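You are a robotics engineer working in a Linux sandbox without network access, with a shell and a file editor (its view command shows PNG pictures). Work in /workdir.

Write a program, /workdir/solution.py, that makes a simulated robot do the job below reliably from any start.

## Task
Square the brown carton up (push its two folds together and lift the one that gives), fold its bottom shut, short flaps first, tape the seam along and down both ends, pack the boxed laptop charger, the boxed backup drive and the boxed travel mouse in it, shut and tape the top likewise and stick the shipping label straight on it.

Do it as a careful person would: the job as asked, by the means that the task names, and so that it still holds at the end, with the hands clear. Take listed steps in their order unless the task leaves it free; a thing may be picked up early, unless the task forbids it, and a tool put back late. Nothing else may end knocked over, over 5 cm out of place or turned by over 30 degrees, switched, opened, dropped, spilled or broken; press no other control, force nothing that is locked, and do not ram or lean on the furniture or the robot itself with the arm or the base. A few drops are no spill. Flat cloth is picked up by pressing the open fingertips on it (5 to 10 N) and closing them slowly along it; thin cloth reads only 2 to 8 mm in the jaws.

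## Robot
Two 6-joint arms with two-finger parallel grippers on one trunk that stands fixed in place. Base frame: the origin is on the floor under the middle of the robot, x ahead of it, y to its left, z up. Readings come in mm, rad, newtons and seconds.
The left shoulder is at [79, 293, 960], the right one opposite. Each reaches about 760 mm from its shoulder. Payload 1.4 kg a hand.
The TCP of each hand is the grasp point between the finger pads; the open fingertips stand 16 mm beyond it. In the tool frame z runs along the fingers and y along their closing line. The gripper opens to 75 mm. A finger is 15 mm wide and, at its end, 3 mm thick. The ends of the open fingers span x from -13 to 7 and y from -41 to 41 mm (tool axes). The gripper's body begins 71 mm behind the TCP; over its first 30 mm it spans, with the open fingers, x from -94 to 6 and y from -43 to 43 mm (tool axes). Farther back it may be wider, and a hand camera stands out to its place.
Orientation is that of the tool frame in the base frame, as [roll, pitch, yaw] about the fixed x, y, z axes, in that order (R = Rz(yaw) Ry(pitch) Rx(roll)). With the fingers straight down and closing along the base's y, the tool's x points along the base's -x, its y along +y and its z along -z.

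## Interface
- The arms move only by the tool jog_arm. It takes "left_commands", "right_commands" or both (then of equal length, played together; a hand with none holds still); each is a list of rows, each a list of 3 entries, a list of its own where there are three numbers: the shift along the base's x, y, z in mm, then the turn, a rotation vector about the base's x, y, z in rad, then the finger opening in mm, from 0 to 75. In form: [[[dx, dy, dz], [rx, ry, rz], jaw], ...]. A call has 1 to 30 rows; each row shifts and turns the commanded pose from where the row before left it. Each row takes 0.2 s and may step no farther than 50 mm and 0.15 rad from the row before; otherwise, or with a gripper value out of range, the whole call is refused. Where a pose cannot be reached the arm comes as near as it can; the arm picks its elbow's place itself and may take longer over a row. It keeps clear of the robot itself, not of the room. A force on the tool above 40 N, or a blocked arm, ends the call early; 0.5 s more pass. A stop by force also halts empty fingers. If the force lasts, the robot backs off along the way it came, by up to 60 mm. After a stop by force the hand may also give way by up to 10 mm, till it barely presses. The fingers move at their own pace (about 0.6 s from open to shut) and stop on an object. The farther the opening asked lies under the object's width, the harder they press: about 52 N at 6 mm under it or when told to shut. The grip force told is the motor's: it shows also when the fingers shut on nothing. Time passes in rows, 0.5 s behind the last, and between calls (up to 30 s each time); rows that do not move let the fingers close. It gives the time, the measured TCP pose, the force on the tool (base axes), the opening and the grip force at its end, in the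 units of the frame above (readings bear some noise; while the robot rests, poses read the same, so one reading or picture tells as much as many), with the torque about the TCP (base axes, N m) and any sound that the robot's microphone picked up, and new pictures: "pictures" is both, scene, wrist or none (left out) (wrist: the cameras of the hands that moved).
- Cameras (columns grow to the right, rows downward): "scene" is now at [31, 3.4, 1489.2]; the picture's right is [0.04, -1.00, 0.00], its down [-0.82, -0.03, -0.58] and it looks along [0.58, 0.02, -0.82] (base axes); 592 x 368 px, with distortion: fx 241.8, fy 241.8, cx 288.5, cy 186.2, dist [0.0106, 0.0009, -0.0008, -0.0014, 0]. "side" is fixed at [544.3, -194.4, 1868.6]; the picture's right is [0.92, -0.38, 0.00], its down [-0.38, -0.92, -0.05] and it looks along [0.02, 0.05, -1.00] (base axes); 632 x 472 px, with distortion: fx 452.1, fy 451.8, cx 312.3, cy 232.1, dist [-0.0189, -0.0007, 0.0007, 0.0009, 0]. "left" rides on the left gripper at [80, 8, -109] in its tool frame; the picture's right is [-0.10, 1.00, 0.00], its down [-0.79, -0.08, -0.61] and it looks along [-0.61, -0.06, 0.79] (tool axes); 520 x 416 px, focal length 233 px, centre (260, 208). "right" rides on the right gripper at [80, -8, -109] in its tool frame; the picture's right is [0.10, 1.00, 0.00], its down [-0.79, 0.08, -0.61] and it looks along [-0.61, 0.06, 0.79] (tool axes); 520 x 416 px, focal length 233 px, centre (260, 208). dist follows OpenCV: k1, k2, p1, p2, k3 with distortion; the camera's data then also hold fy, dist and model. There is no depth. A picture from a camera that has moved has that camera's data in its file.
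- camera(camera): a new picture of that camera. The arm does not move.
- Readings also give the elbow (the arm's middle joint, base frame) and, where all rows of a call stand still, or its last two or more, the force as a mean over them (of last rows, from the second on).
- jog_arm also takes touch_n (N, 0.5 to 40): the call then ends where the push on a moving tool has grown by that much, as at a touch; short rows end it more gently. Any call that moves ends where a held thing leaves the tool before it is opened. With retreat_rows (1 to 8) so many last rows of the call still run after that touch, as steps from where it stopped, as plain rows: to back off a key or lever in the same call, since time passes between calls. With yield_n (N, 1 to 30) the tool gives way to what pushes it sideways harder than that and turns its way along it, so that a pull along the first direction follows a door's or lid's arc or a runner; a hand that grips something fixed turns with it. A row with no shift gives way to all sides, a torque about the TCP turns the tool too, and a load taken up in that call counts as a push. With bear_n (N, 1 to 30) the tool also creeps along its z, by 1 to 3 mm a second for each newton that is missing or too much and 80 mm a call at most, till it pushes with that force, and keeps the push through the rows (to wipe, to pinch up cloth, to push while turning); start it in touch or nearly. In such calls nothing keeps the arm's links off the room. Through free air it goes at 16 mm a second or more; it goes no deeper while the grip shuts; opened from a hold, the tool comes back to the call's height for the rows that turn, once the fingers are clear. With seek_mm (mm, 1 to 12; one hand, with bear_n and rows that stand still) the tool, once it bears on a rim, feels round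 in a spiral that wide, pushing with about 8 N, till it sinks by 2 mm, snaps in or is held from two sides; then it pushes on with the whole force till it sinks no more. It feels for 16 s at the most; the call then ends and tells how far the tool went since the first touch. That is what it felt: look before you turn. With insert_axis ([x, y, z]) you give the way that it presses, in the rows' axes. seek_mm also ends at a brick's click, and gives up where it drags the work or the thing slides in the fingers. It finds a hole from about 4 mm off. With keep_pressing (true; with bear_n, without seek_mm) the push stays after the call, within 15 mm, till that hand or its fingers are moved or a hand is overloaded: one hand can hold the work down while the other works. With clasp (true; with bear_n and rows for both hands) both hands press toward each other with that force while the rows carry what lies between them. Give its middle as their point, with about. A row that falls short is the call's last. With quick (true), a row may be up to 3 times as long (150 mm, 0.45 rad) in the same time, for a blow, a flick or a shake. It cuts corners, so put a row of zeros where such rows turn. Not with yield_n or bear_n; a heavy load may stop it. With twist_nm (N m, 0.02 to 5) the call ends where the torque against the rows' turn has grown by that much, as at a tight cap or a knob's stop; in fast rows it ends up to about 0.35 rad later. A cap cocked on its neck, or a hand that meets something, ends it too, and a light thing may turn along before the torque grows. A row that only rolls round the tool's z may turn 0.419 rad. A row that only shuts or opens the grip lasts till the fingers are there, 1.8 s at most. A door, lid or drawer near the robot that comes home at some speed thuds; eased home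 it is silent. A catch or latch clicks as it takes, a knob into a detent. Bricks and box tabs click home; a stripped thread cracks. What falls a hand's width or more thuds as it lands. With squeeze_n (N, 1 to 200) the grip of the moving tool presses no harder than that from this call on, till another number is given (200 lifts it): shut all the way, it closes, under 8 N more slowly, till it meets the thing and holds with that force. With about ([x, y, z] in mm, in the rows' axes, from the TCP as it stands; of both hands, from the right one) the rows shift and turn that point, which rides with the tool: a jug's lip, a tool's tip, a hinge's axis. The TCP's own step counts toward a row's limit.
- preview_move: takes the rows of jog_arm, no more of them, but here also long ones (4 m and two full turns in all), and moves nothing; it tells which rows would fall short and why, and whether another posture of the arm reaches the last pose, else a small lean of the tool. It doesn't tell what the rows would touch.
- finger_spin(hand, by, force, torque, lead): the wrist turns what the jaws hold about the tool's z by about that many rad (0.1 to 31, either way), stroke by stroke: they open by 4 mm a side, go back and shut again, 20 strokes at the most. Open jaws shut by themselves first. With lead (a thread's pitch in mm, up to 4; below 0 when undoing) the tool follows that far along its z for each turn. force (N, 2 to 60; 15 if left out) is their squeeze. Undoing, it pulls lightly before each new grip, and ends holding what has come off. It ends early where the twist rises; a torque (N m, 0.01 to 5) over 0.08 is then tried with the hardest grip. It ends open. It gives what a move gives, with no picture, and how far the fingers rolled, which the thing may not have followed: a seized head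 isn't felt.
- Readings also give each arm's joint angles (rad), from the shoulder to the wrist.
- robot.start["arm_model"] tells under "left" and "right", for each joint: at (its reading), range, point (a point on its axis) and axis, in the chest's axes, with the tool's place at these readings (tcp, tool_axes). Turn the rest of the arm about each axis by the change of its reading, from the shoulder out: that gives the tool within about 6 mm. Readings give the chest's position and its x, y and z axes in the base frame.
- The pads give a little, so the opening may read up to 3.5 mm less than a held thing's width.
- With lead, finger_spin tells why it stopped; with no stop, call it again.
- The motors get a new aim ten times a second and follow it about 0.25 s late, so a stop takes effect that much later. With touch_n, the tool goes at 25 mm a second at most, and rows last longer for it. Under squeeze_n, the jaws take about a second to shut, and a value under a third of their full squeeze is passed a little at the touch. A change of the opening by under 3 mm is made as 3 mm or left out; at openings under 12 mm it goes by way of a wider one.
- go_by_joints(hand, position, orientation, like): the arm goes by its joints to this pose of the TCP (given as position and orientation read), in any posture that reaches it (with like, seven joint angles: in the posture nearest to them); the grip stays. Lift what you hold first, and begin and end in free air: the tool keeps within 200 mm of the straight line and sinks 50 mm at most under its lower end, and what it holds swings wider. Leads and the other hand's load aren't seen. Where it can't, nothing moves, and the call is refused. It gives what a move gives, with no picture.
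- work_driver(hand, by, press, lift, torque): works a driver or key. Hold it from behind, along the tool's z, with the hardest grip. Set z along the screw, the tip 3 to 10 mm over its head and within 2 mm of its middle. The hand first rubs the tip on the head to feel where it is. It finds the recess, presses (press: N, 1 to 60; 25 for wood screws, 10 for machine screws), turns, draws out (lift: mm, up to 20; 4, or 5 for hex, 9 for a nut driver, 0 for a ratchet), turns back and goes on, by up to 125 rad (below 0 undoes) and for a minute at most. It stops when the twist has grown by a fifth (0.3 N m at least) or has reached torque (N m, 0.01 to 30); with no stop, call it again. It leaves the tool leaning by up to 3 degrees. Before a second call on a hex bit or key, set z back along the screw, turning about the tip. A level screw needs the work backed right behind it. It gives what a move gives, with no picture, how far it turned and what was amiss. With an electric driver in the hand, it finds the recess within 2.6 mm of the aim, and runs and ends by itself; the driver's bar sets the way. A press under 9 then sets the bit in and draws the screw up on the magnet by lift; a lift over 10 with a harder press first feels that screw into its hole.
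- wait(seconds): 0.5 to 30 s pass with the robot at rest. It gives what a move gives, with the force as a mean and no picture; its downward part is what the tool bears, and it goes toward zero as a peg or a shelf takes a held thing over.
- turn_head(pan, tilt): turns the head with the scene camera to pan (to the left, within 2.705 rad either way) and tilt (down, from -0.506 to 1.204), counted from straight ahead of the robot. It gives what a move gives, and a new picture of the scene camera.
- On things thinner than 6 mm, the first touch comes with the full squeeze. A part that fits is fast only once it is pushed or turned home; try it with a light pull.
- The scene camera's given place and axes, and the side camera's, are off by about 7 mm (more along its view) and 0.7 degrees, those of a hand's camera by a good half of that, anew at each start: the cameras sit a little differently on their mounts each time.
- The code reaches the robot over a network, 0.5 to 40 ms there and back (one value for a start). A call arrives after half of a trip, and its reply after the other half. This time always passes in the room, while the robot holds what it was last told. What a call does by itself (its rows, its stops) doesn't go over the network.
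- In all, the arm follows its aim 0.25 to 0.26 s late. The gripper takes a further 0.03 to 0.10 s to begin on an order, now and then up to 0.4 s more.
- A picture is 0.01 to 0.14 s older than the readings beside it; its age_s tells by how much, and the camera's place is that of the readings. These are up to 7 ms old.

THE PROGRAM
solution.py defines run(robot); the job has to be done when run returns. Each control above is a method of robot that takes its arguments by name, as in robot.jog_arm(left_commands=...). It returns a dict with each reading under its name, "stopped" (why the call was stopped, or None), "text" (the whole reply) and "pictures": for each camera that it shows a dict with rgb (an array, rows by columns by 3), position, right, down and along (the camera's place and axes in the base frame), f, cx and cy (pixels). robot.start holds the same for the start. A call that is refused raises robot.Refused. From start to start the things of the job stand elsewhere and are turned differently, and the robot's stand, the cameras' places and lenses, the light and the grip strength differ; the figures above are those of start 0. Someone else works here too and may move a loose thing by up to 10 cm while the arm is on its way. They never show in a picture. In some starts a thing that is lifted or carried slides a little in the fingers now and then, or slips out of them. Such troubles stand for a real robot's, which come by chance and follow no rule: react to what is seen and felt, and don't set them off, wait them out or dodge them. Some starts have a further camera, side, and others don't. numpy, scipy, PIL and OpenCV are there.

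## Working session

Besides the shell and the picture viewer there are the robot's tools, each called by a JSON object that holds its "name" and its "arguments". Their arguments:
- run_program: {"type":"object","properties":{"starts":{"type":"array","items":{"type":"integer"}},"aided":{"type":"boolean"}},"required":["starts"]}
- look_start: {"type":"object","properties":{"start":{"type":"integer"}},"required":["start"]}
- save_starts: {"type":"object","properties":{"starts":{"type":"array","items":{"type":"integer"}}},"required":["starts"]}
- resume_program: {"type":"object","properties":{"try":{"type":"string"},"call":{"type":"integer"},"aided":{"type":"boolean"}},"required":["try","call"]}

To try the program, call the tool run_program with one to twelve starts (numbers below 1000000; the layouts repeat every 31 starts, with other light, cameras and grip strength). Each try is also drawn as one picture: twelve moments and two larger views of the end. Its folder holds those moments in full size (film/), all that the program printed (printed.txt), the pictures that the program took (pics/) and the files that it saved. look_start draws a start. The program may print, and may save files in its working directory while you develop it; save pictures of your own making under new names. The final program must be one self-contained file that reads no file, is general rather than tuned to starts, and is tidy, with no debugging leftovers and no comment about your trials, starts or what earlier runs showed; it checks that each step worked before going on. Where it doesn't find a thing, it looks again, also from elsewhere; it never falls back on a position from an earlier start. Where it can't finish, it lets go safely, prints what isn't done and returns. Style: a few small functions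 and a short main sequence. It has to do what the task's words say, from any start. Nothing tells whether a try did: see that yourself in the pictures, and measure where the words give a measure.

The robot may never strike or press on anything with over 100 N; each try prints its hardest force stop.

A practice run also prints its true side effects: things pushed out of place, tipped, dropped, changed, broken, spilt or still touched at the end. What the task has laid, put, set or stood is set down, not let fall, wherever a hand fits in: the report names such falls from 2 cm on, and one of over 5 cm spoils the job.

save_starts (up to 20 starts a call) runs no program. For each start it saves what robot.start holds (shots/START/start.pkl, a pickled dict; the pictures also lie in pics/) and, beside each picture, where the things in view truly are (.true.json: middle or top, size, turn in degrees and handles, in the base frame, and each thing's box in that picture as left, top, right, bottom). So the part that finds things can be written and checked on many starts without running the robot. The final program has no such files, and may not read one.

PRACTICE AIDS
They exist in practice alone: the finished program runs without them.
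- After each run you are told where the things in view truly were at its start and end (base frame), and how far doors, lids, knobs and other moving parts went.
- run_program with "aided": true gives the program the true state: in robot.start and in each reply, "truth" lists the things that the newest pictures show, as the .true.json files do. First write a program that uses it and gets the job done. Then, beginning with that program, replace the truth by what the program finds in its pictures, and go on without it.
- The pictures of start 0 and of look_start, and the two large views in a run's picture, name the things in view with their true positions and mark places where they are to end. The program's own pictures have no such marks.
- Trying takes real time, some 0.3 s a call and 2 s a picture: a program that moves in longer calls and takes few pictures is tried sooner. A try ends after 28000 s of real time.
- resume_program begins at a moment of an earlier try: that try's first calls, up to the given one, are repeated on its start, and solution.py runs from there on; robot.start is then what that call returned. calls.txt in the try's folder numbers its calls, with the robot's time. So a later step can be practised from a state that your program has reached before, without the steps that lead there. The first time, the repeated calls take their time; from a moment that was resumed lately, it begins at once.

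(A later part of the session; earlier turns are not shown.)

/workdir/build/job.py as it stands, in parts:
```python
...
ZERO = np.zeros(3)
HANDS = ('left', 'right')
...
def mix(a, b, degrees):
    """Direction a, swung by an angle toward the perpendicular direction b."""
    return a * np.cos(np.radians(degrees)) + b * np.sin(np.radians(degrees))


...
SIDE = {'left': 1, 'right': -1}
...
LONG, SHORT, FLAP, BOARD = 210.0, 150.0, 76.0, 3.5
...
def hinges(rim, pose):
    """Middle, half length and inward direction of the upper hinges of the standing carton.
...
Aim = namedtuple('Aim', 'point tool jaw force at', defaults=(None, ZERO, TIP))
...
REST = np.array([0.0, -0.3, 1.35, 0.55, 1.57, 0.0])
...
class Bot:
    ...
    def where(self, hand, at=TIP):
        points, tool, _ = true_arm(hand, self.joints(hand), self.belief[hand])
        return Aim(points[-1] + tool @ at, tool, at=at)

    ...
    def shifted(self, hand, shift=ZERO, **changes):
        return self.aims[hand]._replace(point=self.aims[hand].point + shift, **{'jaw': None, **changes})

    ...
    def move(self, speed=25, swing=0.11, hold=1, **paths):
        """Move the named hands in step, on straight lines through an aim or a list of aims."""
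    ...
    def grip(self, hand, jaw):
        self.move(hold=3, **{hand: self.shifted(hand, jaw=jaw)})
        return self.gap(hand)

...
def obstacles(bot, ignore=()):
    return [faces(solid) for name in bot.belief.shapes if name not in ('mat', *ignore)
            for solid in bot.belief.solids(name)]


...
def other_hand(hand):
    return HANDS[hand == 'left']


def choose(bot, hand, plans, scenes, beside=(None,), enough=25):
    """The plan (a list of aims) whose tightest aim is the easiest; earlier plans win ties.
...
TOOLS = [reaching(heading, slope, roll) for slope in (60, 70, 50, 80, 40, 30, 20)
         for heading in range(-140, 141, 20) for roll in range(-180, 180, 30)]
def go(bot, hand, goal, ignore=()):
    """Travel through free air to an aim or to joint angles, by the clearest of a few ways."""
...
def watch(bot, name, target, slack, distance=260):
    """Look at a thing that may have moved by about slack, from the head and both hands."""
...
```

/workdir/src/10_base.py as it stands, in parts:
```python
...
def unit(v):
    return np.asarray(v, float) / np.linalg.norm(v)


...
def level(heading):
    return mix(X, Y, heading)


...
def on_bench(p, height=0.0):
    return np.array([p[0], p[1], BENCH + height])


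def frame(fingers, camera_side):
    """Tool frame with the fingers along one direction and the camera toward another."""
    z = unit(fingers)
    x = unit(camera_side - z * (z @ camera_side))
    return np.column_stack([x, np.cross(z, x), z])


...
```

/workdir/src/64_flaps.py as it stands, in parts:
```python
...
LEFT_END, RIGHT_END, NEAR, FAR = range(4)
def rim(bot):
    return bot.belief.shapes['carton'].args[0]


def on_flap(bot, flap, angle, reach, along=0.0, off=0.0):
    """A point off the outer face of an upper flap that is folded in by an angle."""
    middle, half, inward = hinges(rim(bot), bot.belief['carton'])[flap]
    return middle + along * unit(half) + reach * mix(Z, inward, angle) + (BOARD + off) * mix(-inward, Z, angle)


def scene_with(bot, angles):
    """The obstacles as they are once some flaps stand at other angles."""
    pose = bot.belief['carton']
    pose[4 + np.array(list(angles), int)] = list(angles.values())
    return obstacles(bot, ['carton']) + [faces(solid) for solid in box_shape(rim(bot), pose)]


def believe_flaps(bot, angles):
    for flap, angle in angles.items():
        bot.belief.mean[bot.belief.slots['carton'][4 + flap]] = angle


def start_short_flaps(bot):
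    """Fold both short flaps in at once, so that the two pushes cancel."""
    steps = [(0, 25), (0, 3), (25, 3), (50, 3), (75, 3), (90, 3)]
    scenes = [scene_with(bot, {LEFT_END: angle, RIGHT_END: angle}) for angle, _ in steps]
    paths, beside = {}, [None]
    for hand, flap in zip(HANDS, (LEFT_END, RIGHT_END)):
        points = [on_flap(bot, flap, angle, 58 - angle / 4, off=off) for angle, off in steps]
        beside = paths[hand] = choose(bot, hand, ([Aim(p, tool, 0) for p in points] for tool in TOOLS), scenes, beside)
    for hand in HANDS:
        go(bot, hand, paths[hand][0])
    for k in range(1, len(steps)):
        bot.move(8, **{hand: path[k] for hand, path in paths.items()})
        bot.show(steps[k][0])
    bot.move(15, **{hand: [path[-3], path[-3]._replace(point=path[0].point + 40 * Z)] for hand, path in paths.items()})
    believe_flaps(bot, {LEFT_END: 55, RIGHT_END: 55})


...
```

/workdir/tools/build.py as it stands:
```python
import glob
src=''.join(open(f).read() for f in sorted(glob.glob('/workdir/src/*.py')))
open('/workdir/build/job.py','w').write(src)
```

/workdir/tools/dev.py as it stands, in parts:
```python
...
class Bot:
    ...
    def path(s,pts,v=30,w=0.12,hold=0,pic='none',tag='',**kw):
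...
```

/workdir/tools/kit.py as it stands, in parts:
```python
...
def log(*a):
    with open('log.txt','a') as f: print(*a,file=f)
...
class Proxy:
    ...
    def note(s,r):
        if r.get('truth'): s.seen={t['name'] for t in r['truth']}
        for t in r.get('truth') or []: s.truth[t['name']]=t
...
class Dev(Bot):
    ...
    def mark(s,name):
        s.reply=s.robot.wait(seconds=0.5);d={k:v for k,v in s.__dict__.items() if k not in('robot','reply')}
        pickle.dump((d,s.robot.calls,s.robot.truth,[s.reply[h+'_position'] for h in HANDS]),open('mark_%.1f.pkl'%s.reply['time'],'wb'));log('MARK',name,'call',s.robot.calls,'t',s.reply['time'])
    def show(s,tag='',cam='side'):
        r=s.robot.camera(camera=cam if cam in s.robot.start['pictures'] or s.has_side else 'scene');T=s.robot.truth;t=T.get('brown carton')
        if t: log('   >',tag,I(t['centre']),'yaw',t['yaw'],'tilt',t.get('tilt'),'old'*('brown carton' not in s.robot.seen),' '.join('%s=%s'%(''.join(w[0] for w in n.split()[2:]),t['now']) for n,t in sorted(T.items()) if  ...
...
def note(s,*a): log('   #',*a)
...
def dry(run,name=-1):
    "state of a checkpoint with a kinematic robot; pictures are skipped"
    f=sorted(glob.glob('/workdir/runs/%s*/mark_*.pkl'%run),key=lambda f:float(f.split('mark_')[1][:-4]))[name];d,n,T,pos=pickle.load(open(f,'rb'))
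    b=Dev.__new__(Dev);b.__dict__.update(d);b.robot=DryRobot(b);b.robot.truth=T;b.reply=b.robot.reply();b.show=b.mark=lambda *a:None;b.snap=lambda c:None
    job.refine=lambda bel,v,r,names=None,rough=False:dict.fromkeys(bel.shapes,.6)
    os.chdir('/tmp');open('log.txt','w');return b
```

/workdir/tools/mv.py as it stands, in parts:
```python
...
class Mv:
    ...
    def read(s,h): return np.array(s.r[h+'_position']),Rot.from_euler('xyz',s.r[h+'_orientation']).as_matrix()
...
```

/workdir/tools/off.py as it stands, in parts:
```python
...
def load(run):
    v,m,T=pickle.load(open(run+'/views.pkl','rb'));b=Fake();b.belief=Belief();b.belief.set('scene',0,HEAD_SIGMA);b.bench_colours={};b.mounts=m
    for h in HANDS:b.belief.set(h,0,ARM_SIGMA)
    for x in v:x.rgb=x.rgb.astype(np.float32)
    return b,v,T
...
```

```bash
cd /workdir && cat src/10_base.py src/30_things.py src/45_plan.py src/50_survey.py src/60_gun.py tools/kit.py
```

```text
"""Square up a flat carton, shut and tape its bottom, pack it, shut and tape its top, label it.

Lengths are in mm, forces in N, angles in degrees (joint angles and rotation vectors in rad).
"""
from collections import namedtuple
from functools import partial
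from itertools import cycle

import cv2
import numpy as np
from scipy.spatial.distance import cdist
from scipy.spatial.transform import Rotation

X, Y, Z = np.eye(3)
ZERO = np.zeros(3)
HANDS = ('left', 'right')
BENCH, ROOM_LEFT = 740.0, 480.0


class Trouble(Exception):
    """A step did not work."""


# ---------------------------------------------------------------- geometry

def unit(v):
    return np.asarray(v, float) / np.linalg.norm(v)


def rot(vector):
    return cv2.Rodrigues(np.asarray(vector, float))[0]


def rotvec(matrix):
    return Rotation.from_matrix(matrix).as_rotvec()


def turn(axis, degrees):
    return rot(np.asarray(axis) * np.radians(degrees))


def mix(a, b, degrees):
    """Direction a, swung by an angle toward the perpendicular direction b."""
    return a * np.cos(np.radians(degrees)) + b * np.sin(np.radians(degrees))


def level(heading):
    return mix(X, Y, heading)


def heading_of(v):
    return np.degrees(np.arctan2(v[1], v[0]))


def wrap(degrees, period=360):
    return (degrees + period / 2) % period - period / 2


def on_bench(p, height=0.0):
    return np.array([p[0], p[1], BENCH + height])


def frame(fingers, camera_side):
    """Tool frame with the fingers along one direction and the camera toward another."""
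    z = unit(fingers)
    x = unit(camera_side - z * (z @ camera_side))
    return np.column_stack([x, np.cross(z, x), z])


def reaching(heading, slope, roll=0.0):
    """Tool frame whose fingers point along a heading and down by a slope, camera below."""
    ahead = level(heading)
    return frame(mix(ahead, -Z, slope), mix(-Z, -ahead, slope)) @ turn(Z, roll)


# ---------------------------------------------------------------- the arms' build

JOINT_MIN = np.array([-2.583, -1.536, 0.035, -1.536, 0.035, -2.059])
JOINT_MAX = np.array([3.019, 2.059, 3.054, 1.536, 3.107, 2.059])
STIFFNESS = np.array([330e3, 400e3, 280e3, 14e3, 12e3, 10e3])
LINKS = np.array([[0, 0, 0], [20, 0, 0], [20, 0, 264], [265, 0, 324], [339, 0, 324],
                  [374.3, 0, 324], [505.3, 0, 280.0]])
LINK_WEIGHTS, FLEX = [0, 0, 12, 5, 4.5, 8, 3], 1.05e-6
SIDE = {'left': 1, 'right': -1}
TIP = np.array([-3, 0, 16.0])


def shoulder(hand):
    return np.array([60, 300 * SIDE[hand], 960.0])


def forward(hand, joints):
    """Points on the six joint axes and the TCP, the tool frame, and the axes."""
    side = SIDE[hand]
    points = LINKS + shoulder(hand)
    axes = np.array([-side * Z, Y, Y, Y, side * Z, -side * X])
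    tool = np.column_stack([-Z, Y, X])
    for j, angle in enumerate(joints - np.array([0, 0, np.pi / 2, 0, np.pi / 2, 0])):
        step = rot(axes[j] * angle)
        points[j + 1:] = points[j] + (points[j + 1:] - points[j]) @ step.T
        axes[j + 1:] = axes[j + 1:] @ step.T
        tool = step @ tool
    return points, tool, axes


def inverse(hand, tcp, tool):
    """Joint angles for a pose, and the room (degrees, or mm / 2 of reach) left to the limits."""
    side = SIDE[hand]
    wrist = tcp - tool @ [44, 0, 166.3] - shoulder(hand)
    swing = np.arctan2(wrist[1], wrist[0])
    local = rot(-swing * Z) @ tool
    pitch = np.arctan2(-local[2, 2], local[0, 2])
    pitch += 2 * np.pi * (pitch < -2)
    yaw = np.arcsin(np.clip(local[1, 2], -1, 1))
    out = np.hypot(wrist[0], wrist[1]) - 20 - 74 * np.cos(pitch)
    up = wrist[2] + 74 * np.sin(pitch)
    upper, fore, span = 264, np.hypot(245, 60), np.hypot(out, up)
    bend = np.arccos(np.clip((span ** 2 + upper ** 2 - fore ** 2) / (2 * span * upper), -1, 1))
    lift = np.arctan2(out, up) - bend
    dip = np.arctan2(upper * np.cos(lift) - up, out - upper * np.sin(lift)) + np.arctan2(60, 245)
    rest = (rot(pitch * Y) @ rot(yaw * Z)).T @ local
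    joints = np.array([-side * swing, lift, dip - lift + np.pi / 2, pitch - dip,
                       np.pi / 2 + side * yaw, -side * np.arctan2(rest[2, 1], rest[1, 1])])
    room = np.degrees(min((joints - JOINT_MIN).min(), (JOINT_MAX - joints).min()))
    return joints, min(room, (upper + fore - span) / 2)


def droop(hand, joints):
    """How far the links bend under their own weight, as joint angles."""
    points, _, axes = forward(hand, joints)
    moments = np.cross(points[None] - points[:6, None], -Z) * np.triu([LINK_WEIGHTS] * 6)[..., None]
    return FLEX * (axes * moments.sum(1)).sum(1)


def true_arm(hand, joints, errors):
    """Like forward, for an arm whose errors are six joint offsets and a shift."""
    points, tool, axes = forward(hand, joints + errors[:6] + droop(hand, joints))
    return points + errors[6:9], tool, axes


# ---------------------------------------------------------------- the things' shapes

ITEMS = {'charger': ('blue', 120, 55, 34), 'drive': ('green', 100, 52, 24), 'mouse': ('orange', 95, 56, 36)}
LONG, SHORT, FLAP, BOARD = 210.0, 150.0, 76.0, 3.5
WALL = 91.0
UPSIDE_DOWN, UPRIGHT = WALL + FLAP, WALL + BOARD


def placed(pose):
    """Origin on the bench and the two level axes of a pose [x, y, turn, ...]."""
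    return on_bench(pose), level(pose[2]), level(pose[2] + 90)


def mat_shape(pose):
    origin, u, v = placed(pose)
    return [slab('mat', origin, 179.7 * u, 179.7 * v, 0.1 * Z)]


def item_shape(name, pose):
    colour, length, width, height = ITEMS[name]
    origin, u, v = placed(pose)
    return [slab(colour, origin, (length - 0.7) / 2 * u, (width - 0.7) / 2 * v, (height - 0.5) * Z)]


def creases(pose):
    """The four creases of the lying carton [x, y, turn, opening]: the low fold first, the high third."""
    origin, u, _ = placed(pose)
    low, up = origin - LONG / 2 * u + BOARD * Z, SHORT * mix(u, Z, pose[3])
    return [low, low + LONG * u, low + LONG * u + up, low + up]


def tube_shape(pose):
    """The carton lying on a long wall; its bottom flaps point toward -v."""
    v, corners, solids = placed(pose)[2], creases(pose), []
    for k, (a, b) in enumerate(zip(corners, corners[1:] + corners[:1])):
        along, half = unit(b - a), WALL / 2 - 4 * (k % 2)
        skin = BOARD * np.cross(v, along)
        solids.append(slab('card', (a + b) / 2, (b - a) / 2, half * v, skin))
        solids.append(slab('card', (a + b) / 2, (b - a) / 2 - 3 * along, (half + FLAP) * v, skin))
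    return solids


def flat_shape(pose):
    return tube_shape([*pose[:3], 2])


def hinges(rim, pose):
    """Middle, half length and inward direction of the upper hinges of the standing carton.

    The pose is [x, y, turn, skew, then the four flaps' angles]; turn is the heading of its
    left end, and the hinges come in the order left, right, near, far.
    """
    middle, along, across = on_bench(pose, rim), level(pose[2]), level(pose[2] - 90 + pose[3])
    ends = [(middle + side * LONG / 2 * along - 4 * Z, SHORT / 2 * across, side * np.cross(across, Z))
            for side in (1, -1)]
    return ends + [(middle - side * SHORT / 2 * across, LONG / 2 * along, side * np.cross(along, Z))
                   for side in (1, -1)]


def box_shape(rim, pose):
    solids = []
    for (middle, half, inward), angle in zip(hinges(rim, pose), pose[4:]):
        drop, flap = (middle[2] - BENCH) / 2 * Z, FLAP / 2 * mix(Z, inward, angle)
        solids.append(slab('card', middle - drop, half, drop, -BOARD * inward))
        solids.append(slab('card', middle + flap, half - 3 * unit(half), flap, BOARD * mix(-inward, Z, angle)))
    return solids


def gun_shape(pose):
    """The tape gun on its side, about the roll's middle; u runs from the handle to the roller."""
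    origin, u, v = placed(pose)
    ring = np.array([mix(u, v, angle) for angle in range(0, 360, 20)])
    return [prism('tape', origin + 4 * Z + 54 * ring, 50 * Z), prism('red', origin + 53 * Z + 38.3 * ring, 2 * Z),
            slab('red', origin - 127 * u - 26.5 * v + 14 * Z, 64 * u, 10.5 * v, 30 * Z)]


def feeder_shape(pose):
    """The label feeder and the label on it, about the label's middle; u runs across the label."""
    origin, u, v = placed(pose)
    return [slab('dark', origin + 26 * v, 60 * u, 59 * v, 74 * Z),
            slab('white', origin + 75 * Z, 38.5 * u, 57.5 * v, 0.1 * Z)]


# ---------------------------------------------------------------- keeping clear

HAND_BALLS = np.array(
    [[x, side * (2 + 3 * t), 16 - 87 * t, 3 + 2 * t, side] for t in np.linspace(0.15, 1, 6)
     for x in np.linspace(-9 - 81 * t, 3, 2 + int(4 * t)) for side in (1, -1)]
    + [[x, y, z, 10, 0] for x in range(-84, 0, 20) for y in (-33, 0, 33) for z in (-81, -93)]
    + [[-44, 0, z, 34, 0] for z in (-115, -140, -166)]
    + [[x, 0, -116, 7, 0] for x in range(0, 61, 15)] + [[83, 0, -109, 21, 0]], float)


def balls(hand, aim, jaw):
    """Centres and radii of balls that fill the hand and the forearm, and the room to the limits."""
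    joints, room = inverse(hand, tcp_of(aim), aim.tool)
    points = forward(hand, joints)[0]
    local = HAND_BALLS[:, :3] + HAND_BALLS[:, 4:] * jaw / 2 * Y
    centres = np.vstack([tcp_of(aim) + local @ aim.tool.T, np.linspace(points[2], points[3], 7),
                         np.linspace(points[3], points[4], 2)])
    return centres, np.r_[HAND_BALLS[:, 3], [36] * 7, 42, 42], room


def obstacles(bot, ignore=()):
    return [faces(solid) for name in bot.belief.shapes if name not in ('mat', *ignore)
            for solid in bot.belief.solids(name)]


def ease(bot, hand, aim, jaw, walls, other=None):
    """How freely the hand stands there: the least of its clearance (mm) and its joints' room."""
    centres, radii, room = balls(hand, aim, jaw)
    gaps = np.min([centres[:, 2] - BENCH, ROOM_LEFT - centres[:, 1]]
                  + [(centres @ normals.T - offsets).max(1) for normals, offsets in walls], 0) - radii
    if other is not None:
        gaps = np.minimum(gaps, (cdist(centres, other[0]) - other[1]).min(1) - radii - 10)
    from_tip = np.linalg.norm(centres - tcp_of(aim) - aim.tool @ TIP, axis=1)
    return min(2 * room, ((gaps + 2) / np.clip(from_tip / 100, 0.15, 1)).min())


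def other_hand(hand):
    return HANDS[hand == 'left']


def choose(bot, hand, plans, scenes, beside=(None,), enough=25):
    """The plan (a list of aims) whose tightest aim is the easiest; earlier plans win ties.

    scenes are the obstacles, and beside the other hand's aims, at each step of a plan.
    """
    mate = other_hand(hand)
    others = [aim and balls(mate, aim, bot.jaws[mate] if aim.jaw is None else aim.jaw) for aim in beside]
    best, best_ease = None, -np.inf
    for plan in plans:
        least, jaw = enough, bot.jaws[hand]
        for aim in plan:
            if least > best_ease:
                least = min(least, 2 * inverse(hand, tcp_of(aim), aim.tool)[1])
        for aim, walls, other in zip(plan, cycle(scenes), cycle(others)):
            jaw = jaw if aim.jaw is None else aim.jaw
            if least > best_ease:
                least = min(least, ease(bot, hand, aim, jaw, walls, other))
        if least > best_ease:
            best, best_ease = plan, least
    bot.note('ease', hand, round(best_ease), describe(best[0].tool))
    if best_ease < 0:
        raise Trouble(f'the {hand} hand finds no room')
    return best


def describe(tool):
    heading, slope = heading_of(tool[:, 2]), np.degrees(np.arcsin(-tool[2, 2]))
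    return round(heading), round(slope), round(heading_of((reaching(heading, slope).T @ tool)[:, 0]))


TOOLS = [reaching(heading, slope, roll) for slope in (60, 70, 50, 80, 40, 30, 20)
         for heading in range(-140, 141, 20) for roll in range(-180, 180, 30)]


def go(bot, hand, goal, ignore=()):
    """Travel through free air to an aim or to joint angles, by the clearest of a few ways."""
    end = inverse(hand, tcp_of(goal), goal.tool)[0] if isinstance(goal, Aim) else goal
    start, walls, mate = bot.readings(hand), obstacles(bot, ignore), other_hand(hand)
    other = balls(mate, bot.where(mate), bot.jaws[mate])
    raised = [np.r_[q[0], REST[1:3], q[3:]] for q in (start, end)]
    ways = [[], [(start + end) / 2 + [0, -0.3, -0.1, 0.2, 0, 0]], [(start + end) / 4 + REST / 2], [REST], raised]

    def way_ease(way):
        stops = [start, *way, end]
        return min(20, *(ease(bot, hand, aim_of(hand, np.clip(q, JOINT_MIN + 0.2, JOINT_MAX - 0.2)), 75, walls, other)
                         for a, b in zip(stops, stops[1:]) for q in np.linspace(a, b, 9)[1:-1]))
    for joints in max(ways, key=way_ease):
        bot.travel(hold=0, **{hand: joints})
    bot.travel(**{hand: goal})


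def pointing_at(hand, target, distance):
    """Aims from which the hand's camera has the target in the free half of its picture."""
    straight = heading_of(target - shoulder(hand))
    for slope in (55, 45, 65, 35):
        for heading in straight - SIDE[hand] * np.array([25, 10, 40, -5]):
            tool = reaching(heading, slope)
            yield [Aim(target - tool @ [10, 0, distance], tool, 75)]


# ---------------------------------------------------------------- finding things

LOOKOUTS = {
    'left': [[-0.03, 0.17, 2.35, -0.34, 1.0, -1.58], [0.64, 0.64, 1.41, 0.59, 0.81, -1.64],
             [0.65, 1.04, 0.84, 0.46, 1.23, 0.03], [1.21, 0.63, 1.3, 1.11, 2.16, -1.3],
             [0.98, 1.06, 0.77, 0.91, 2.31, -1.88], [1.0, 1.0, 0.81, 1.01, 2.31, 1.01],
             [0.66, 0.42, 1.81, 0.23, 1.72, 1.69], [0.4, -0.5, 2.54, 0.35, 1.58, 0.11],
             [0.03, 0.64, 1.8, 1.19, 0.57, 1.04]],
    'right': [[0.24, 0.37, 1.76, 0.7, 1.55, 0.54], [0.57, 1.12, 0.78, 1.3, 0.82, 0.99],
              [0.09, 0.38, 1.93, 0.4, 0.84, 1.42], [0.79, 0.51, 1.96, -0.41, 2.04, 1.45],
              [-0.49, -0.04, 2.5, -0.18, 1.44, 0.9], [-0.36, -0.24, 2.64, 0.09, 0.91, -0.82],
              [0.2, 0.77, 1.14, 1.11, 0.85, -1.86], [-0.37, 0.2, 1.89, 1.07, 1.54, -1.78],
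              [0.94, 0.85, 1.26, 0.44, 2.17, -1.37]]}


def look_around(bot):
    """Pictures from the head, and from each hand in postures that span its joints."""
    bot.travel(left=REST, right=REST)
    views = [bot.snap('scene')]
    for hand in HANDS:
        for joints in LOOKOUTS[hand]:
            bot.travel(hold=2, **{hand: np.array(joints)})
            views.append(bot.snap(hand))
        bot.travel(**{hand: REST})
    return views


SOUGHT = {
    'mat': (mat_shape, 0, range(-45, 45, 3)),
    'carton': (flat_shape, 8, range(-150, 30, 3)),
    'gun': (gun_shape, 48, range(-180, 180, 6)),
    'feeder': (feeder_shape, 75, range(-174, 0, 6)),
    **{name: (partial(item_shape, name), size[3] - 4, range(0, 180, 6)) for name, size in ITEMS.items()}}


def find(bot, views, name):
    """Search the pictures for a thing, and believe it to be where it shows best."""
    shape, height, turns = SOUGHT[name]
    pose, score = search(views, shape, height, turns)
    bot.belief.set(name, pose, [10, 10, 6], shape)
    return score


def survey(bot, views):
    for camera in ('scene',) + HANDS:
        bot.bench_colours[camera] = np.median([v.bench_colour() for v in views if v.camera == camera], 0)
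    for view in views:
        view.classify(bot.bench_colours[view.camera])
    scores = {name: find(bot, views[:1], name) for name in ('mat', 'carton')}
    refine(bot.belief, views, (32, 24, 16, 10, 6), rough=True)
    scores.update({name: find(bot, views, name) for name in ('gun', 'feeder', *ITEMS)})
    bot.belief.set('carton', [*bot.belief['carton'], 2], [10, 10, 6, 0.3], tube_shape)
    return scores, refine(bot.belief, views, (12, 8, 6, 4, 4))


def watch(bot, name, target, slack, distance=260):
    """Look at a thing that may have moved by about slack, from the head and both hands."""
    bot.belief.loosen(name, slack)
    for hand in HANDS:
        go(bot, hand, REST)
    views = [bot.snap('scene')]
    for hand in HANDS:
        go(bot, hand, choose(bot, hand, pointing_at(hand, target, distance), [obstacles(bot)],
                             [bot.where(other_hand(hand))])[0])
    bot.move(hold=1, **{hand: bot.shifted(hand) for hand in HANDS})
    views += [bot.snap(hand) for hand in HANDS]
    refine(bot.belief, views, (40, 28, 20, 14), [name], rough=True)
    return views, refine(bot.belief, views, (10, 6, 4, 4), ['mat', name])[name]


def glance(bot, hand, name, slack, reaches=(16, 10, 6, 4)):
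    """Correct the belief by a picture from the hand as it hovers over a thing."""
    bot.belief.loosen(name, slack)
    return refine(bot.belief, [bot.snap(hand)], reaches)[name]


# ---------------------------------------------------------------- handling the tape gun

HANDLE, ROLLER, GUN_MIDDLE = np.array([[-106, -26.5, 0], [103, -60, 0], [-16, -6.5, 0]])
GUN_WEIGHT = 4.5
CARRY_GRASP, WORK_GRASP = reaching(0, 80), reaching(0, 70, 180)


def gun_aim(pose, grasp, lift=0.0, jaw=None):
    """The hand round the handle of a gun that lies at pose."""
    axes = turn(Z, pose[2])
    return Aim(on_bench(pose, 29 + lift) + axes @ HANDLE, axes @ grasp, jaw, at=ZERO)


def take_gun(bot, grasp):
    go(bot, 'right', gun_aim(bot.belief['gun'], grasp, 85, 60))
    bot.note('gun fit', glance(bot, 'right', 'gun', [3, 3, 2]))
    pose = bot.belief['gun']
    bot.move(15, right=[gun_aim(pose, grasp, 40), gun_aim(pose, grasp)])
    if not 17 < bot.grip('right', 0) < 27:
        raise Trouble('the tape gun is not in the hand')
    bot.belief.drop('gun')
    bot.loads['right'] = GUN_WEIGHT, grasp.T @ (GUN_MIDDLE - HANDLE)
    bot.move(15, right=gun_aim(pose, grasp, 45))


def lay_gun(bot, grasp, pose):
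    bot.move(20, right=gun_aim(pose, grasp, 45))
    bot.move(8, right=gun_aim(pose, grasp, 1))
    bot.loads['right'] = 0.0, ZERO
    bot.move(hold=2, right=gun_aim(pose, grasp))
    bot.grip('right', 60)
    bot.belief.set('gun', pose, [4, 4, 3], gun_shape)
    bot.move(20, right=gun_aim(pose, grasp, 85))
"dev harness: logging, truth, checkpoints"
import sys,os,glob,pickle,time,traceback
sys.path[:0]=['/workdir/build']
import job
from job import *
np.set_printoptions(precision=1,suppress=True,linewidth=200)
def log(*a):
    with open('log.txt','a') as f: print(*a,file=f)
I=lambda v:np.round(v).astype(int)
class Proxy:
    def __init__(s,robot): s.r=robot;s.start=robot.start;s.Refused=robot.Refused;s.calls=0;s.truth={};s.seen=set();s.note(robot.start)
    def note(s,r):
        if r.get('truth'): s.seen={t['name'] for t in r['truth']}
        for t in r.get('truth') or []: s.truth[t['name']]=t
    def __getattr__(s,n):
        def f(**k): r=getattr(s.r,n)(**k);s.calls+=1;s.note(r);return r
        return f
class Dev(Bot):
    def play(s,steps,hold,**k):
        q0={h:s.readings(h) for h in steps}
        try: Bot.play(s,steps,hold,**k)
        except Trouble as e: log('  TROUBLE',str(e)[:100],[I(s.where(h).point) for h in steps]);raise
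        fr=[f for f in traceback.extract_stack() if f.name not in('play','move','travel','grip')][-1]
        for h in steps:
            a=s.aims[h];w=s.where(h,a.at);q,m=inverse(h,tcp_of(a),a.tool)
            log('%s:%d'%(fr.name[:9],fr.lineno),'%.0f'%s.reply['time'],h[0],I(w.point),'e',I(w.point-a.point),I(np.degrees(rotvec(w.tool@a.tool.T))),'F',I(s.force(h)),'g%.0f'%s.gap(h),'!!%d'%m if m<3 else '')
            with open('q.txt','a') as f: print(int(h=='left'),*inverse(h,*s.sent[h])[0],*s.readings(h),*steps[h][max(0,len(steps[h])-3)][0],*q0[h],np.linalg.norm(a.force),hold,file=f)
    def snap(s,c):
        v=Bot.snap(s,c);return v
    def mark(s,name):
        s.reply=s.robot.wait(seconds=0.5);d={k:v for k,v in s.__dict__.items() if k not in('robot','reply')}
        pickle.dump((d,s.robot.calls,s.robot.truth,[s.reply[h+'_position'] for h in HANDS]),open('mark_%.1f.pkl'%s.reply['time'],'wb'));log('MARK',name,'call',s.robot.calls,'t',s.reply['time'])
    def show(s,tag='',cam='side'):
        r=s.robot.camera(camera=cam if cam in s.robot.start['pictures'] or s.has_side else 'scene');T=s.robot.truth;t=T.get('brown carton')
        if t: log('   >',tag,I(t['centre']),'yaw',t['yaw'],'tilt',t.get('tilt'),'old'*('brown carton' not in s.robot.seen),' '.join('%s=%s'%(''.join(w[0] for w in n.split()[2:]),t['now']) for n,t in sorted(T.items()) if 'now' in t and n in s.robot.seen and 'back wall' not in n and 'right wall' not in n and abs(t['now'])>1.5),[n for n in s.robot.seen if 'tape' in n and n!='red tape gun'] or '')
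def begin(robot):
    p=Proxy(robot);st=robot.start
    if st['time']>0:
        for f in sorted(sum((glob.glob('/workdir/runs/*/mark_%.1f.pkl'%(st['time']+d)) for d in(0,-.1,-.2,.1)),[]))[::-1]:
            d,n,T,pos=pickle.load(open(f,'rb'))
            if all(np.abs(np.array(x)-st[h+'_position']).max()<.3 for h,x in zip(HANDS,pos)):
                b=Dev.__new__(Dev);b.trims=dict(left=0.,right=0.);b.__dict__.update(d);b.robot=p;b.reply=st;p.calls=n;p.truth={**T,**p.truth};return b
        raise SystemExit('NO STATE')
    b=Dev(p);b.has_side='side' in st['pictures'];return b
def note(s,*a): log('   #',*a)
Dev.note=note
def truths(T):
    o={}
    for n,k in(('charger','boxed laptop charger'),('drive','boxed backup drive'),('mouse','boxed travel mouse'),('feeder','shipping label'),('carton','brown carton')):
        if k in T:o[n]=np.r_[T[k]['centre'][:2],T[k]['yaw']]
    if 'red tape gun' in T:t=T['red tape gun'];o['gun']=np.r_[(t['centre']+38.5*level(t['yaw'])+9.5*level(t['yaw']+90))[:2],t['yaw']]
    return o
def errs(belief,T):
    s=''
    for n,t in truths(T).items():
        if n in belief.slots:
            e=belief[n][:3]-t;e[2]=wrap(e[2],360 if n in('gun','feeder') else 180);s+=' %s %s'%(n[:2],e)
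    return s
def pin(b):
    "shift the belief's gauge onto the truth (dev only)"
    T=truths(b.robot.truth);d=np.mean([T[n][:2]-b.belief[n][:2] for n in ITEMS],0);B=b.belief
    for n in B.slots:B.mean[B.slots[n][6:8] if n in HANDS else B.slots[n][:2]]+=d
    log('pinned',d,errs(B,b.robot.truth))

def guard(f):
    def run(robot):
        b=begin(robot)
        try: f(b)
        except (Trouble,AssertionError) as e:
            fr=traceback.extract_tb(e.__traceback__);log('FAILED',repr(e)[:150],[(x.name,x.lineno) for x in fr[1:4]]);b.show()
    return run
class DryRobot:
    "kinematic stand-in: goes exactly where it is told"
    Refused=RuntimeError
    def __init__(s,b): s.b=b;s.truth={};s.seen=set();s.calls=0;s.t=0;s.start=dict(pictures={})
    def reply(s,**k):
        r=dict(time=s.t,stopped=None,text='')
        for h in HANDS:
            p,R=s.b.sent[h];r.update({h+'_position':p,h+'_orientation':Rotation.from_matrix(R).as_euler('xyz'),h+'_joint angles':np.insert(inverse(h,p,R)[0],2,0),h+'_finger_gap':max(s.b.jaws[h],s.gap),h+'_contact_force':ZERO})
        return r
    gap=0
    def jog_arm(s,**k): s.t+=.5+.2*len(k.get('left_commands',k.get('right_commands')));return s.reply()
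    wait=reply
def dry(run,name=-1):
    "state of a checkpoint with a kinematic robot; pictures are skipped"
    f=sorted(glob.glob('/workdir/runs/%s*/mark_*.pkl'%run),key=lambda f:float(f.split('mark_')[1][:-4]))[name];d,n,T,pos=pickle.load(open(f,'rb'))
    b=Dev.__new__(Dev);b.__dict__.update(d);b.robot=DryRobot(b);b.robot.truth=T;b.reply=b.robot.reply();b.show=b.mark=lambda *a:None;b.snap=lambda c:None
    job.refine=lambda bel,v,r,names=None,rough=False:dict.fromkeys(bel.shapes,.6)
    os.chdir('/tmp');open('log.txt','w');return b
```

```bash
cd /workdir && ls runs/035_start1 | head -30; grep MARK runs/035_start1/log.txt; tail -8 runs/035_start1/calls.txt | cut -c1-200; tail -5 runs/036_start1/printed.txt; head -3 runs/035_start1/calls.txt | cut -c1-200
```

```text
calls.txt
film
film.png
log.txt
mark_208.8.pkl
mark_250.2.pkl
pics
printed.txt
q.txt
solution.py
w.pkl
MARK squared call 97 t 208.8
MARK standing call 117 t 250.2
110 240.4 s camera
111 244.5 s jog_arm
112 247.7 s jog_arm
113 248.7 s jog_arm
114 248.7 s camera
115 248.7 s camera
116 249.2 s camera
117 250.2 s wait
NO STATE
1 3.8 s jog_arm
2 3.8 s camera
3 8.8 s jog_arm
```

```bash
cd /workdir && ls runs/036_start1; cat runs/036_start1/calls.txt | tail -3; python3 -c "
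import pickle,sys
sys.path.insert(0,'tools')
from kit import *
d,n,T,pos=pickle.load(open('runs/035_start1/mark_250.2.pkl','rb'));print(n,pos)"; grep MARK runs/032_start1/log.txt; tail -3 runs/035_start1/log.txt
```

```text
calls.txt
film
film.png
printed.txt
solution.py
115 248.7 s camera
116 249.2 s camera
117 250.2 s wait
117 [[421.1, 4.1, 1075.4], [323.1, -254.3, 1105.6]]
MARK surveyed call 41 t 108.8
MARK parked call 55 t 133.7
MARK anchored call 60 t 143.9
0.5359877488514548 [ 431.2 -174.6  110.5  -15.6   -1.2   -0.5    0.     1.4]
   >  [ 353 -177  861] yaw -71.0 tilt 90  lw=74.3 
MARK standing call 117 t 250.2
```

```bash
cd /workdir && python3 - <<'E'
s=open('tools/kit.py').read()
s=s.replace("""        for f in sorted(sum((glob.glob('/workdir/runs/*/mark_%.1f.pkl'%(st['time']+d)) for d in(0,-.1,-.2,.1)),[]))[::-1]:
            d,n,T,pos=pickle.load(open(f,'rb'))
            if all(np.abs(np.array(x)-st[h+'_position']).max()<.3 for h,x in zip(HANDS,pos)):
                b=Dev.__new__(Dev);b.trims=dict(left=0.,right=0.);b.__dict__.update(d);b.robot=p;b.reply=st;p.calls=n;p.truth={**T,**p.truth};return b
        raise SystemExit('NO STATE')""","""        found=[]
        for f in sorted(glob.glob('/workdir/runs/*/mark_*.pkl'))[::-1]:
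            dt=abs(float(f.split('mark_')[1][:-4])-st['time'])
            if dt<.35:
                d,n,T,pos=pickle.load(open(f,'rb'));found.append((dt+max(np.abs(np.array(x)-st[h+'_position']).max() for h,x in zip(HANDS,pos)),len(found),f,d,n,T))
        if found and min(found)[0]<3:
            e,_,f,d,n,T=min(found)
            if e>.4:log('state mismatch',e,f)
            b=Dev.__new__(Dev);b.__dict__.update(d);b.robot=p;b.reply=st;p.calls=n;p.truth={**T,**p.truth};return b
        raise SystemExit('NO STATE %s %s %s'%(st['time'],st['left_position'],st['right_position']))""")
open('tools/kit.py','w').write(s)
E
```

```text
(no output)
```

{"name": "resume_program", "arguments": {"try": "035_start1", "call": 117, "aided": true}}

```text
start 1: the program ran to its end; ended at 343 s after 42 calls; force stops 0; side effects: none; picture: runs/037_start1/film.png
truly, at the start (base frame, mm): brown carton middle [450.0, -115.0, 742.0], turned -90.0 degrees; boxed laptop charger middle [350.0, 186.0, 757.0], turned 62.0 degrees; brown carton inside top [410.0, -115.0, 818.0], turned -90.0 degrees; boxed backup drive middle [489.0, 132.0, 752.0], turned -122.0 degrees; boxed travel mouse middle [402.0, 323.0, 758.0], turned 32.0 degrees; shipping label middle [614.0, 120.0, 815.0], turned -90.0 degrees; brown carton left bottom flap middle [370.0, -85.0, 748.0], turned to 0.0 degrees (shut 90.0, open 0.0); brown carton front bottom flap middle [366.0, -115.0, 742.0], turned to 0.0 degrees (shut 90.0, open 0.0); brown carton left wall middle [450.0, -85.0, 748.0], turned to 2.0 degrees (shut 90.0, open 0.0); brown carton back bottom flap middle [366.0, -265.0, 751.0], turned to 0.0 degrees (shut 90.0, open 0.0); brown carton back wall middle [450.0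, -265.0, 751.0], turned to 178.0 degrees (shut 90.0, open 0.0); brown carton left top flap middle [530.0, -85.0, 748.0], turned to 0.0 degrees (shut 90.0, open 0.0); brown carton front top flap middle [534.0, -115.0, 742.0], turned to 0.0 degrees (shut 90.0, open 0.0); brown carton back top flap middle [534.0, -265.0, 751.0], turned to 0.0 degrees (shut 90.0, open 0.0); label feeder middle [640.0, 120.0, 777.0], turned -90.0 degrees
truly, at the end (base frame, mm): brown carton middle [357.0, -214.0, 861.0], turned -43.0 degrees; boxed laptop charger middle [350.0, 186.0, 757.0], turned 62.0 degrees; brown carton inside top [408.0, -158.0, 901.0], turned -43.0 degrees; boxed backup drive middle [489.0, 132.0, 752.0], turned -122.0 degrees; boxed travel mouse middle [402.0, 323.0, 758.0], turned 32.0 degrees; shipping label middle [614.0, 120.0, 815.0], turned -90.0 degrees; brown carton front bottom flap middle [356.0, -215.0, 945.0], turned to -1.4 degrees (shut 90.0, open 0.0); brown carton right bottom flap middle [503.0, -252.0, 941.0], turned to -0.5 degrees (shut 90.0, open 0.0); brown carton back bottom flap middle [493.0, -144.0, 945.0], turned to 0.1 degrees (shut 90.0, open 0.0); brown carton left bottom flap middle [348.0, -109.0, 941.0], turned to 3.9 degrees (shut 90.0, open 0.0)
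truly, parts that move: brown carton left bottom flap turns from 90 (shut) to 0 (open) degrees: 0 at the start, 0 to 18.2 on the way, 3.9 at the end; brown carton front bottom flap turns from 90 (shut) to 0 (open) degrees: 0 at the start, -6.6 to 0 on the way, -1.4 at the end; brown carton left wall turns from 90 (shut) to 0 (open) degrees: 2 at the start, 2 to 74.3 on the way, 69.2 at the end; brown carton back bottom flap turns from 90 (shut) to 0 (open) degrees: 0 at the start, 0 to 1.2 on the way, 0.1 at the end; brown carton back wall turns from 90 (shut) to 0 (open) degrees: 178 at the start, 105.7 to 178 on the way, 110.8 at the end; brown carton left top flap turns from 90 (shut) to 0 (open) degrees: 0 at the start, 0 to 0.2 on the way, 0.2 at the end; brown carton front top flap turns from 90 (shut) to 0 (open) degrees: 0 at the start, 0 to 1.5 on the way, 1.1 at the end; brown carton back top flap turns from 90 (shut) to 0 (open) degrees: 0 at the start, 0 to 1 on the way, 1 at the end
```

```bash
cd /workdir && tools/lg 60
```

```text
 > waited [353 -177 861] yaw -71 tilt 90 lw=74.3 
 # ease left 25 (-80, 30, -90)
 # ease right 24 (60, 30, 90)
go:777 275 l [391 -47 957] e [-1 1 -4] [1 0 0] F [1 -1 1] g0 
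go:777 279 r [467 -301 959] e [-3 0 -2] [-1 0 0] F [-1 0 0] g0 
start_sho:1045 280 l [390 -67 963] e [-3 3 2] [0 0 -1] F [-1 1 1] g0 
start_sho:1045 280 r [464 -279 958] e [-4 0 -3] [0 0 0] F [1 -1 0] g0 
 > 0 [354 -174 861] yaw -70 tilt 90 lw=74.2 
start_sho:1045 282 l [390 -88 951] e [-5 4 -1] [0 1 0] F [-2 3 0] g0 
start_sho:1045 282 r [463 -257 951] e [-4 0 -1] [0 0 1] F [2 -1 0] g0 
 > 25 [357 -179 861] yaw -45 tilt 90 lbf=2.6 lw=54.5 rbf=2.6 
start_sho:1045 283 l [392 -103 935] e [-5 4 -2] [0 1 0] F [-2 3 1] g0 
start_sho:1045 283 r [462 -242 935] e [-3 0 -2] [0 0 0] F [2 -2 0] g0 
 > 50 [363 -187 861] yaw -29 tilt 90 lbf=1.8 lw=44.2 rbf=2 
start_sho:1045 285 l [395 -110 920] e [-2 2 0] [0 0 -1] F [-3 2 0] g0 
start_sho:1045 285 r [463 -237 922] e [-2 0 2] [0 -1 0] F [0 -1 1] g0 
 > 75 [360 -188 861] yaw -25 tilt 90 lbf=1.8 lw=39.1 rbf=1.9 
start_sho:1045 286 l [395 -110 911] e [-3 1 2] [0 0 0] F [-1 1 1] g0 
start_sho:1045 286 r [462 -237 911] e [-3 1 1] [0 0 0] F [1 -2 1] g0 
 > 90 [359 -188 861] yaw -25 tilt 90 lbf=1.8 lw=39 rbf=1.7 
start_sho:1047 288 l [394 -48 998] e [2 0 -3] [0 0 0] F [1 -1 -1] g0 
start_sho:1047 288 r [468 -299 1000] e [-2 2 -1] [-1 0 0] F [-2 2 0] g0 
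 > released [373 -213 861] yaw -29 tilt 90 lw=60.1 
go:777 293 l [441 297 1343] e [1 -3 5] [-1 -1 -1] F [0 0 0] g0 
go:777 296 r [438 -298 1333] e [-1 2 -5] [0 1 1] F [0 -1 0] g0 
 # ease left 25 (-77, 45, 0)
go:777 300 l [394 0 1072] e [3 3 1] [0 0 1] F [-1 1 0] g74 
 # ease right 25 (29, 55, 0)
go:777 303 r [309 -243 1099] e [1 -1 0] [0 -1 -1] F [-1 0 -1] g75 
watch:853 304 l [393 0 1070] e [2 3 -1] [0 0 1] F [1 0 1] g74 
watch:853 304 r [308 -243 1098] e [0 -1 -1] [0 -1 -1] F [0 0 -1] g75 
0.5629860031104199 [440.4 -174.1 151.7 -29.7 38.8 2.1 0.4 2.2]
 > [373 -213 861] yaw -29 tilt 90 lw=60.1 
MARK shorts call 143 t 305.3
go:777 308 r [434 -298 1333] e [-5 2 -5] [-1 1 1] F [0 0 -1] g75 
 # ease left 5 (-20, 50, -60)
go:777 313 l [366 -157 1003] e [-3 1 1] [0 0 -1] F [1 -1 1] g0 
crease_sh:1058 316 l [398 -204 939] e [27 -43 71] [-15 -8 1] F [1 -1 23] g0 
 > pressed [372 -214 861] yaw -29 tilt 90 fbf=-6.6 lbf=18.2 lw=62.5 
crease_sh:1060 319 l [370 -160 1004] e [1 -1 3] [-1 0 0] F [-2 3 0] g0 
 > let go [352 -215 861] yaw -40 tilt 90 lbf=3.9 lw=69.2 
go:777 324 l [442 300 1334] e [2 0 -3] [-1 1 1] F [-1 0 0] g0 
 # ease right 17 (0, 60, 30)
go:777 327 r [511 -188 1004] e [0 2 3] [0 -1 1] F [-1 -1 1] g0 
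crease_sh:1058 336 r [503 -181 880] e [-3 0 -1] [0 0 0] F [0 0 1] g0 
 > pressed [357 -214 861] yaw -43 tilt 90 lbf=3.9 lw=69.2 
crease_sh:1060 339 r [514 -190 1002] e [2 -1 0] [0 -1 0] F [-2 0 -1] g0 
 > let go [357 -214 861] yaw -43 tilt 90 lbf=3.9 lw=69.2 
go:777 342 r [438 -297 1331] e [-2 3 -6] [0 1 0] F [0 1 1] g0 
 > [357 -214 861] yaw -43 tilt 90 lbf=3.9 
MARK creased call 159 t 342.6
```

```bash
cd /workdir && python3 - <<'E'
s=open('src/64_flaps.py').read()
s=s[:s.index("def start_short_flaps")]
s+='''def hold_near_flap(bot, hand):
    """Pinch the near long flap toward the hand's own end, and bear down on it."""
    pose = bot.belief['carton']
    _, half, inward = hinges(rim(bot), pose)[NEAR]
    angle = min(pose[4 + NEAR], -7)
    up, own = mix(Z, inward, angle), SIDE[hand] * unit(half)
    point = on_flap(bot, NEAR, angle, 60, SIDE[hand] * 45, -BOARD / 2)
    tools = [frame(mix(-up, -own, lean), side * own) for lean in (30, 40, 20, 50, 10, 60, 0) for side in (1, -1)]
    path = choose(bot, hand, ([Aim(point + lift * up, tool, 40, at=ZERO) for lift in (55, 0)] for tool in tools),
                  [obstacles(bot)])
    go(bot, hand, path[0])
    bot.move(12, **{hand: path[1]})
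    bot.note('gap', bot.grip(hand, 0))
    bot.move(**{hand: bot.shifted(hand, force=-3 * Z)})
    believe_flaps(bot, {NEAR: angle})
    return path


def let_go(bot, hand, path):
    bot.move(**{hand: bot.shifted(hand, force=ZERO)})
    bot.grip(hand, 40)
    bot.move(20, **{hand: path[0]})
    go(bot, hand, REST)


def believe_square(bot):
    """The carton has been pushed square about its near wall."""
    pose = bot.belief['carton']
    middle = hinges(0, pose)[NEAR][0] + SHORT / 2 * level(pose[2] - 90)
    bot.belief.mean[bot.belief.slots['carton'][[0, 1, 3]]] = *middle[:2], 0


def fold_short_flap(bot, hand, deepest):
    """Press the short flap on the hand's side far into the carton, so that it stays down."""
    flap, mate = HANDS.index(hand), other_hand(hand)
    hold = hold_near_flap(bot, mate)
    start, walls = on_flap(bot, flap, 0, 58, off=25), obstacles(bot)
    believe_square(bot)
    angles = [0, 30, 60, 90, 115, deepest]
    points = [start] + [on_flap(bot, flap, angle, 58 - angle / 15, off=3) for angle in angles]
    points += [points[4], points[4] + 90 * Z]
    scenes = [walls] + [scene_with(bot, {flap: angle}) for angle in angles + [90, 90]]
    path = choose(bot, hand, ([Aim(p, tool, 0) for p in points] for tool in TOOLS), scenes, [bot.where(mate)])
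    go(bot, hand, path[0])
    for aim in path[1:]:
        bot.move(10, **{hand: aim})
        bot.show()
    believe_flaps(bot, {flap: 88})
    go(bot, hand, REST)
    let_go(bot, mate, hold)
'''
open('src/64_flaps.py','w').write(s)
E
python3 tools/build.py
cat > solution.py <<'E'
import sys; sys.path.insert(0,'/workdir/tools')
from kit import *
@guard
def run(b):
    fold_short_flap(b,'right',140);b.show('released')
    fold_short_flap(b,'left',140);b.show('released')
    log(watch(b,'carton',on_bench(b.belief['carton'],140),[10,10,6,4,10,10,5,5])[1],b.belief['carton']);b.show();b.mark('shorts')
E
cat > /tmp/d.py <<'E'
import sys; sys.path.insert(0,'/workdir/tools')
from kit import *
b=dry('035',-1)
fold_short_flap(b,'right',140);fold_short_flap(b,'left',140)
E
time python3 /tmp/d.py; grep -E "ease|!!" /tmp/log.txt
```

```text
   # ease left 20 (-61, 49, 11)
   # ease right 3 (80, 70, 0)
   # ease right 21 (21, 83, -90)
   # ease left 4 (-40, 60, -60)
real	0m1.836s
user	0m1.941s
sys	0m0.049s
```

{"name": "resume_program", "arguments": {"try": "035_start1", "call": 117, "aided": true}}

```text
start 1: the program ran to its end; ended at 340 s after 64 calls; force stops 0; side effects: none; picture: runs/038_start1/film.png
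truly, at the start (base frame, mm): brown carton middle [450.0, -115.0, 742.0], turned -90.0 degrees; boxed laptop charger middle [350.0, 186.0, 757.0], turned 62.0 degrees; brown carton inside top [410.0, -115.0, 818.0], turned -90.0 degrees; boxed backup drive middle [489.0, 132.0, 752.0], turned -122.0 degrees; boxed travel mouse middle [402.0, 323.0, 758.0], turned 32.0 degrees; shipping label middle [614.0, 120.0, 815.0], turned -90.0 degrees; brown carton left bottom flap middle [370.0, -85.0, 748.0], turned to 0.0 degrees (shut 90.0, open 0.0); brown carton front bottom flap middle [366.0, -115.0, 742.0], turned to 0.0 degrees (shut 90.0, open 0.0); brown carton left wall middle [450.0, -85.0, 748.0], turned to 2.0 degrees (shut 90.0, open 0.0); brown carton back bottom flap middle [366.0, -265.0, 751.0], turned to 0.0 degrees (shut 90.0, open 0.0); brown carton back wall middle [450.0, -265.0, 751.0], turned to 178.0 degrees (shut 90.0, open 0.0); brown carton left top flap middle [530.0, -85.0, 748.0], turned to 0.0 degrees (shut 90.0, open 0.0); brown carton front top flap middle [534.0, -115.0, 742.0], turned to 0.0 degrees (shut 90.0, open 0.0); brown carton back top flap middle [534.0, -265.0, 751.0], turned to 0.0 degrees (shut 90.0, open 0.0); label feeder middle [640.0, 120.0, 777.0], turned -90.0 degrees
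truly, at the end (base frame, mm): brown carton middle [351.0, -178.0, 861.0], turned -70.0 degrees; boxed laptop charger middle [350.0, 186.0, 757.0], turned 62.0 degrees; brown carton inside top [423.0, -152.0, 901.0], turned -70.0 degrees; boxed backup drive middle [489.0, 132.0, 752.0], turned -122.0 degrees; boxed travel mouse middle [402.0, 323.0, 758.0], turned 32.0 degrees; shipping label middle [614.0, 120.0, 815.0], turned -90.0 degrees; brown carton front bottom flap middle [350.0, -178.0, 945.0], turned to -1.5 degrees (shut 90.0, open 0.0); brown carton left bottom flap middle [392.0, -74.0, 941.0], turned to 1.4 degrees (shut 90.0, open 0.0); brown carton right bottom flap middle [463.0, -273.0, 941.0], turned to 1.3 degrees (shut 90.0, open 0.0); brown carton left wall middle [392.0, -73.0, 861.0], turned to 72.8 degrees (shut 90.0, open 0.0); brown carton back bottom flap middle [504.0, -170.0, 945.0], turned to 1.1 degrees (shut 90.0, open 0.0); brown carton right wall middle [464.0, -274.0, 861.0], turned to 72.8 degrees (shut 90.0, open 0.0); brown carton back wall middle [505.0, -169.0, 861.0], turned to 107.2 degrees (shut 90.0, open 0.0); brown carton left top flap middle [392.0, -73.0, 782.0], turned to -0.0 degrees (shut 90.0, open 0.0); brown carton front top flap middle [351.0, -178.0, 778.0], turned to -0.4 degrees (shut 90.0, open 0.0); brown carton right top flap middle [464.0, -275.0, 782.0], turned to -1.3 degrees (shut 90.0, open 0.0)
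truly, parts that move: brown carton left bottom flap turns from 90 (shut) to 0 (open) degrees: 0 at the start, 0 to 3.2 on the way, 1.4 at the end; brown carton front bottom flap turns from 90 (shut) to 0 (open) degrees: 0 at the start, -7.4 to 0 on the way, -1.5 at the end; brown carton left wall turns from 90 (shut) to 0 (open) degrees: 2 at the start, 2 to 135 on the way, 72.8 at the end; brown carton back bottom flap turns from 90 (shut) to 0 (open) degrees: 0 at the start, 0 to 1.2 on the way, 1.1 at the end; brown carton back wall turns from 90 (shut) to 0 (open) degrees: 178 at the start, 45 to 178 on the way, 107.2 at the end; brown carton left top flap turns from 90 (shut) to 0 (open) degrees: 0 at the start, 0 to 0.2 on the way, -0 at the end; brown carton front top flap turns from 90 (shut) to 0 (open) degrees: 0 at the start, -2.2 to 4.3 on the way, -0.4 at the end; brown carton back top flap turns from 90 (shut) to 0 (open) degrees: 0 at the start, 0 to 0.7 on the way, 0.2 at the end
```

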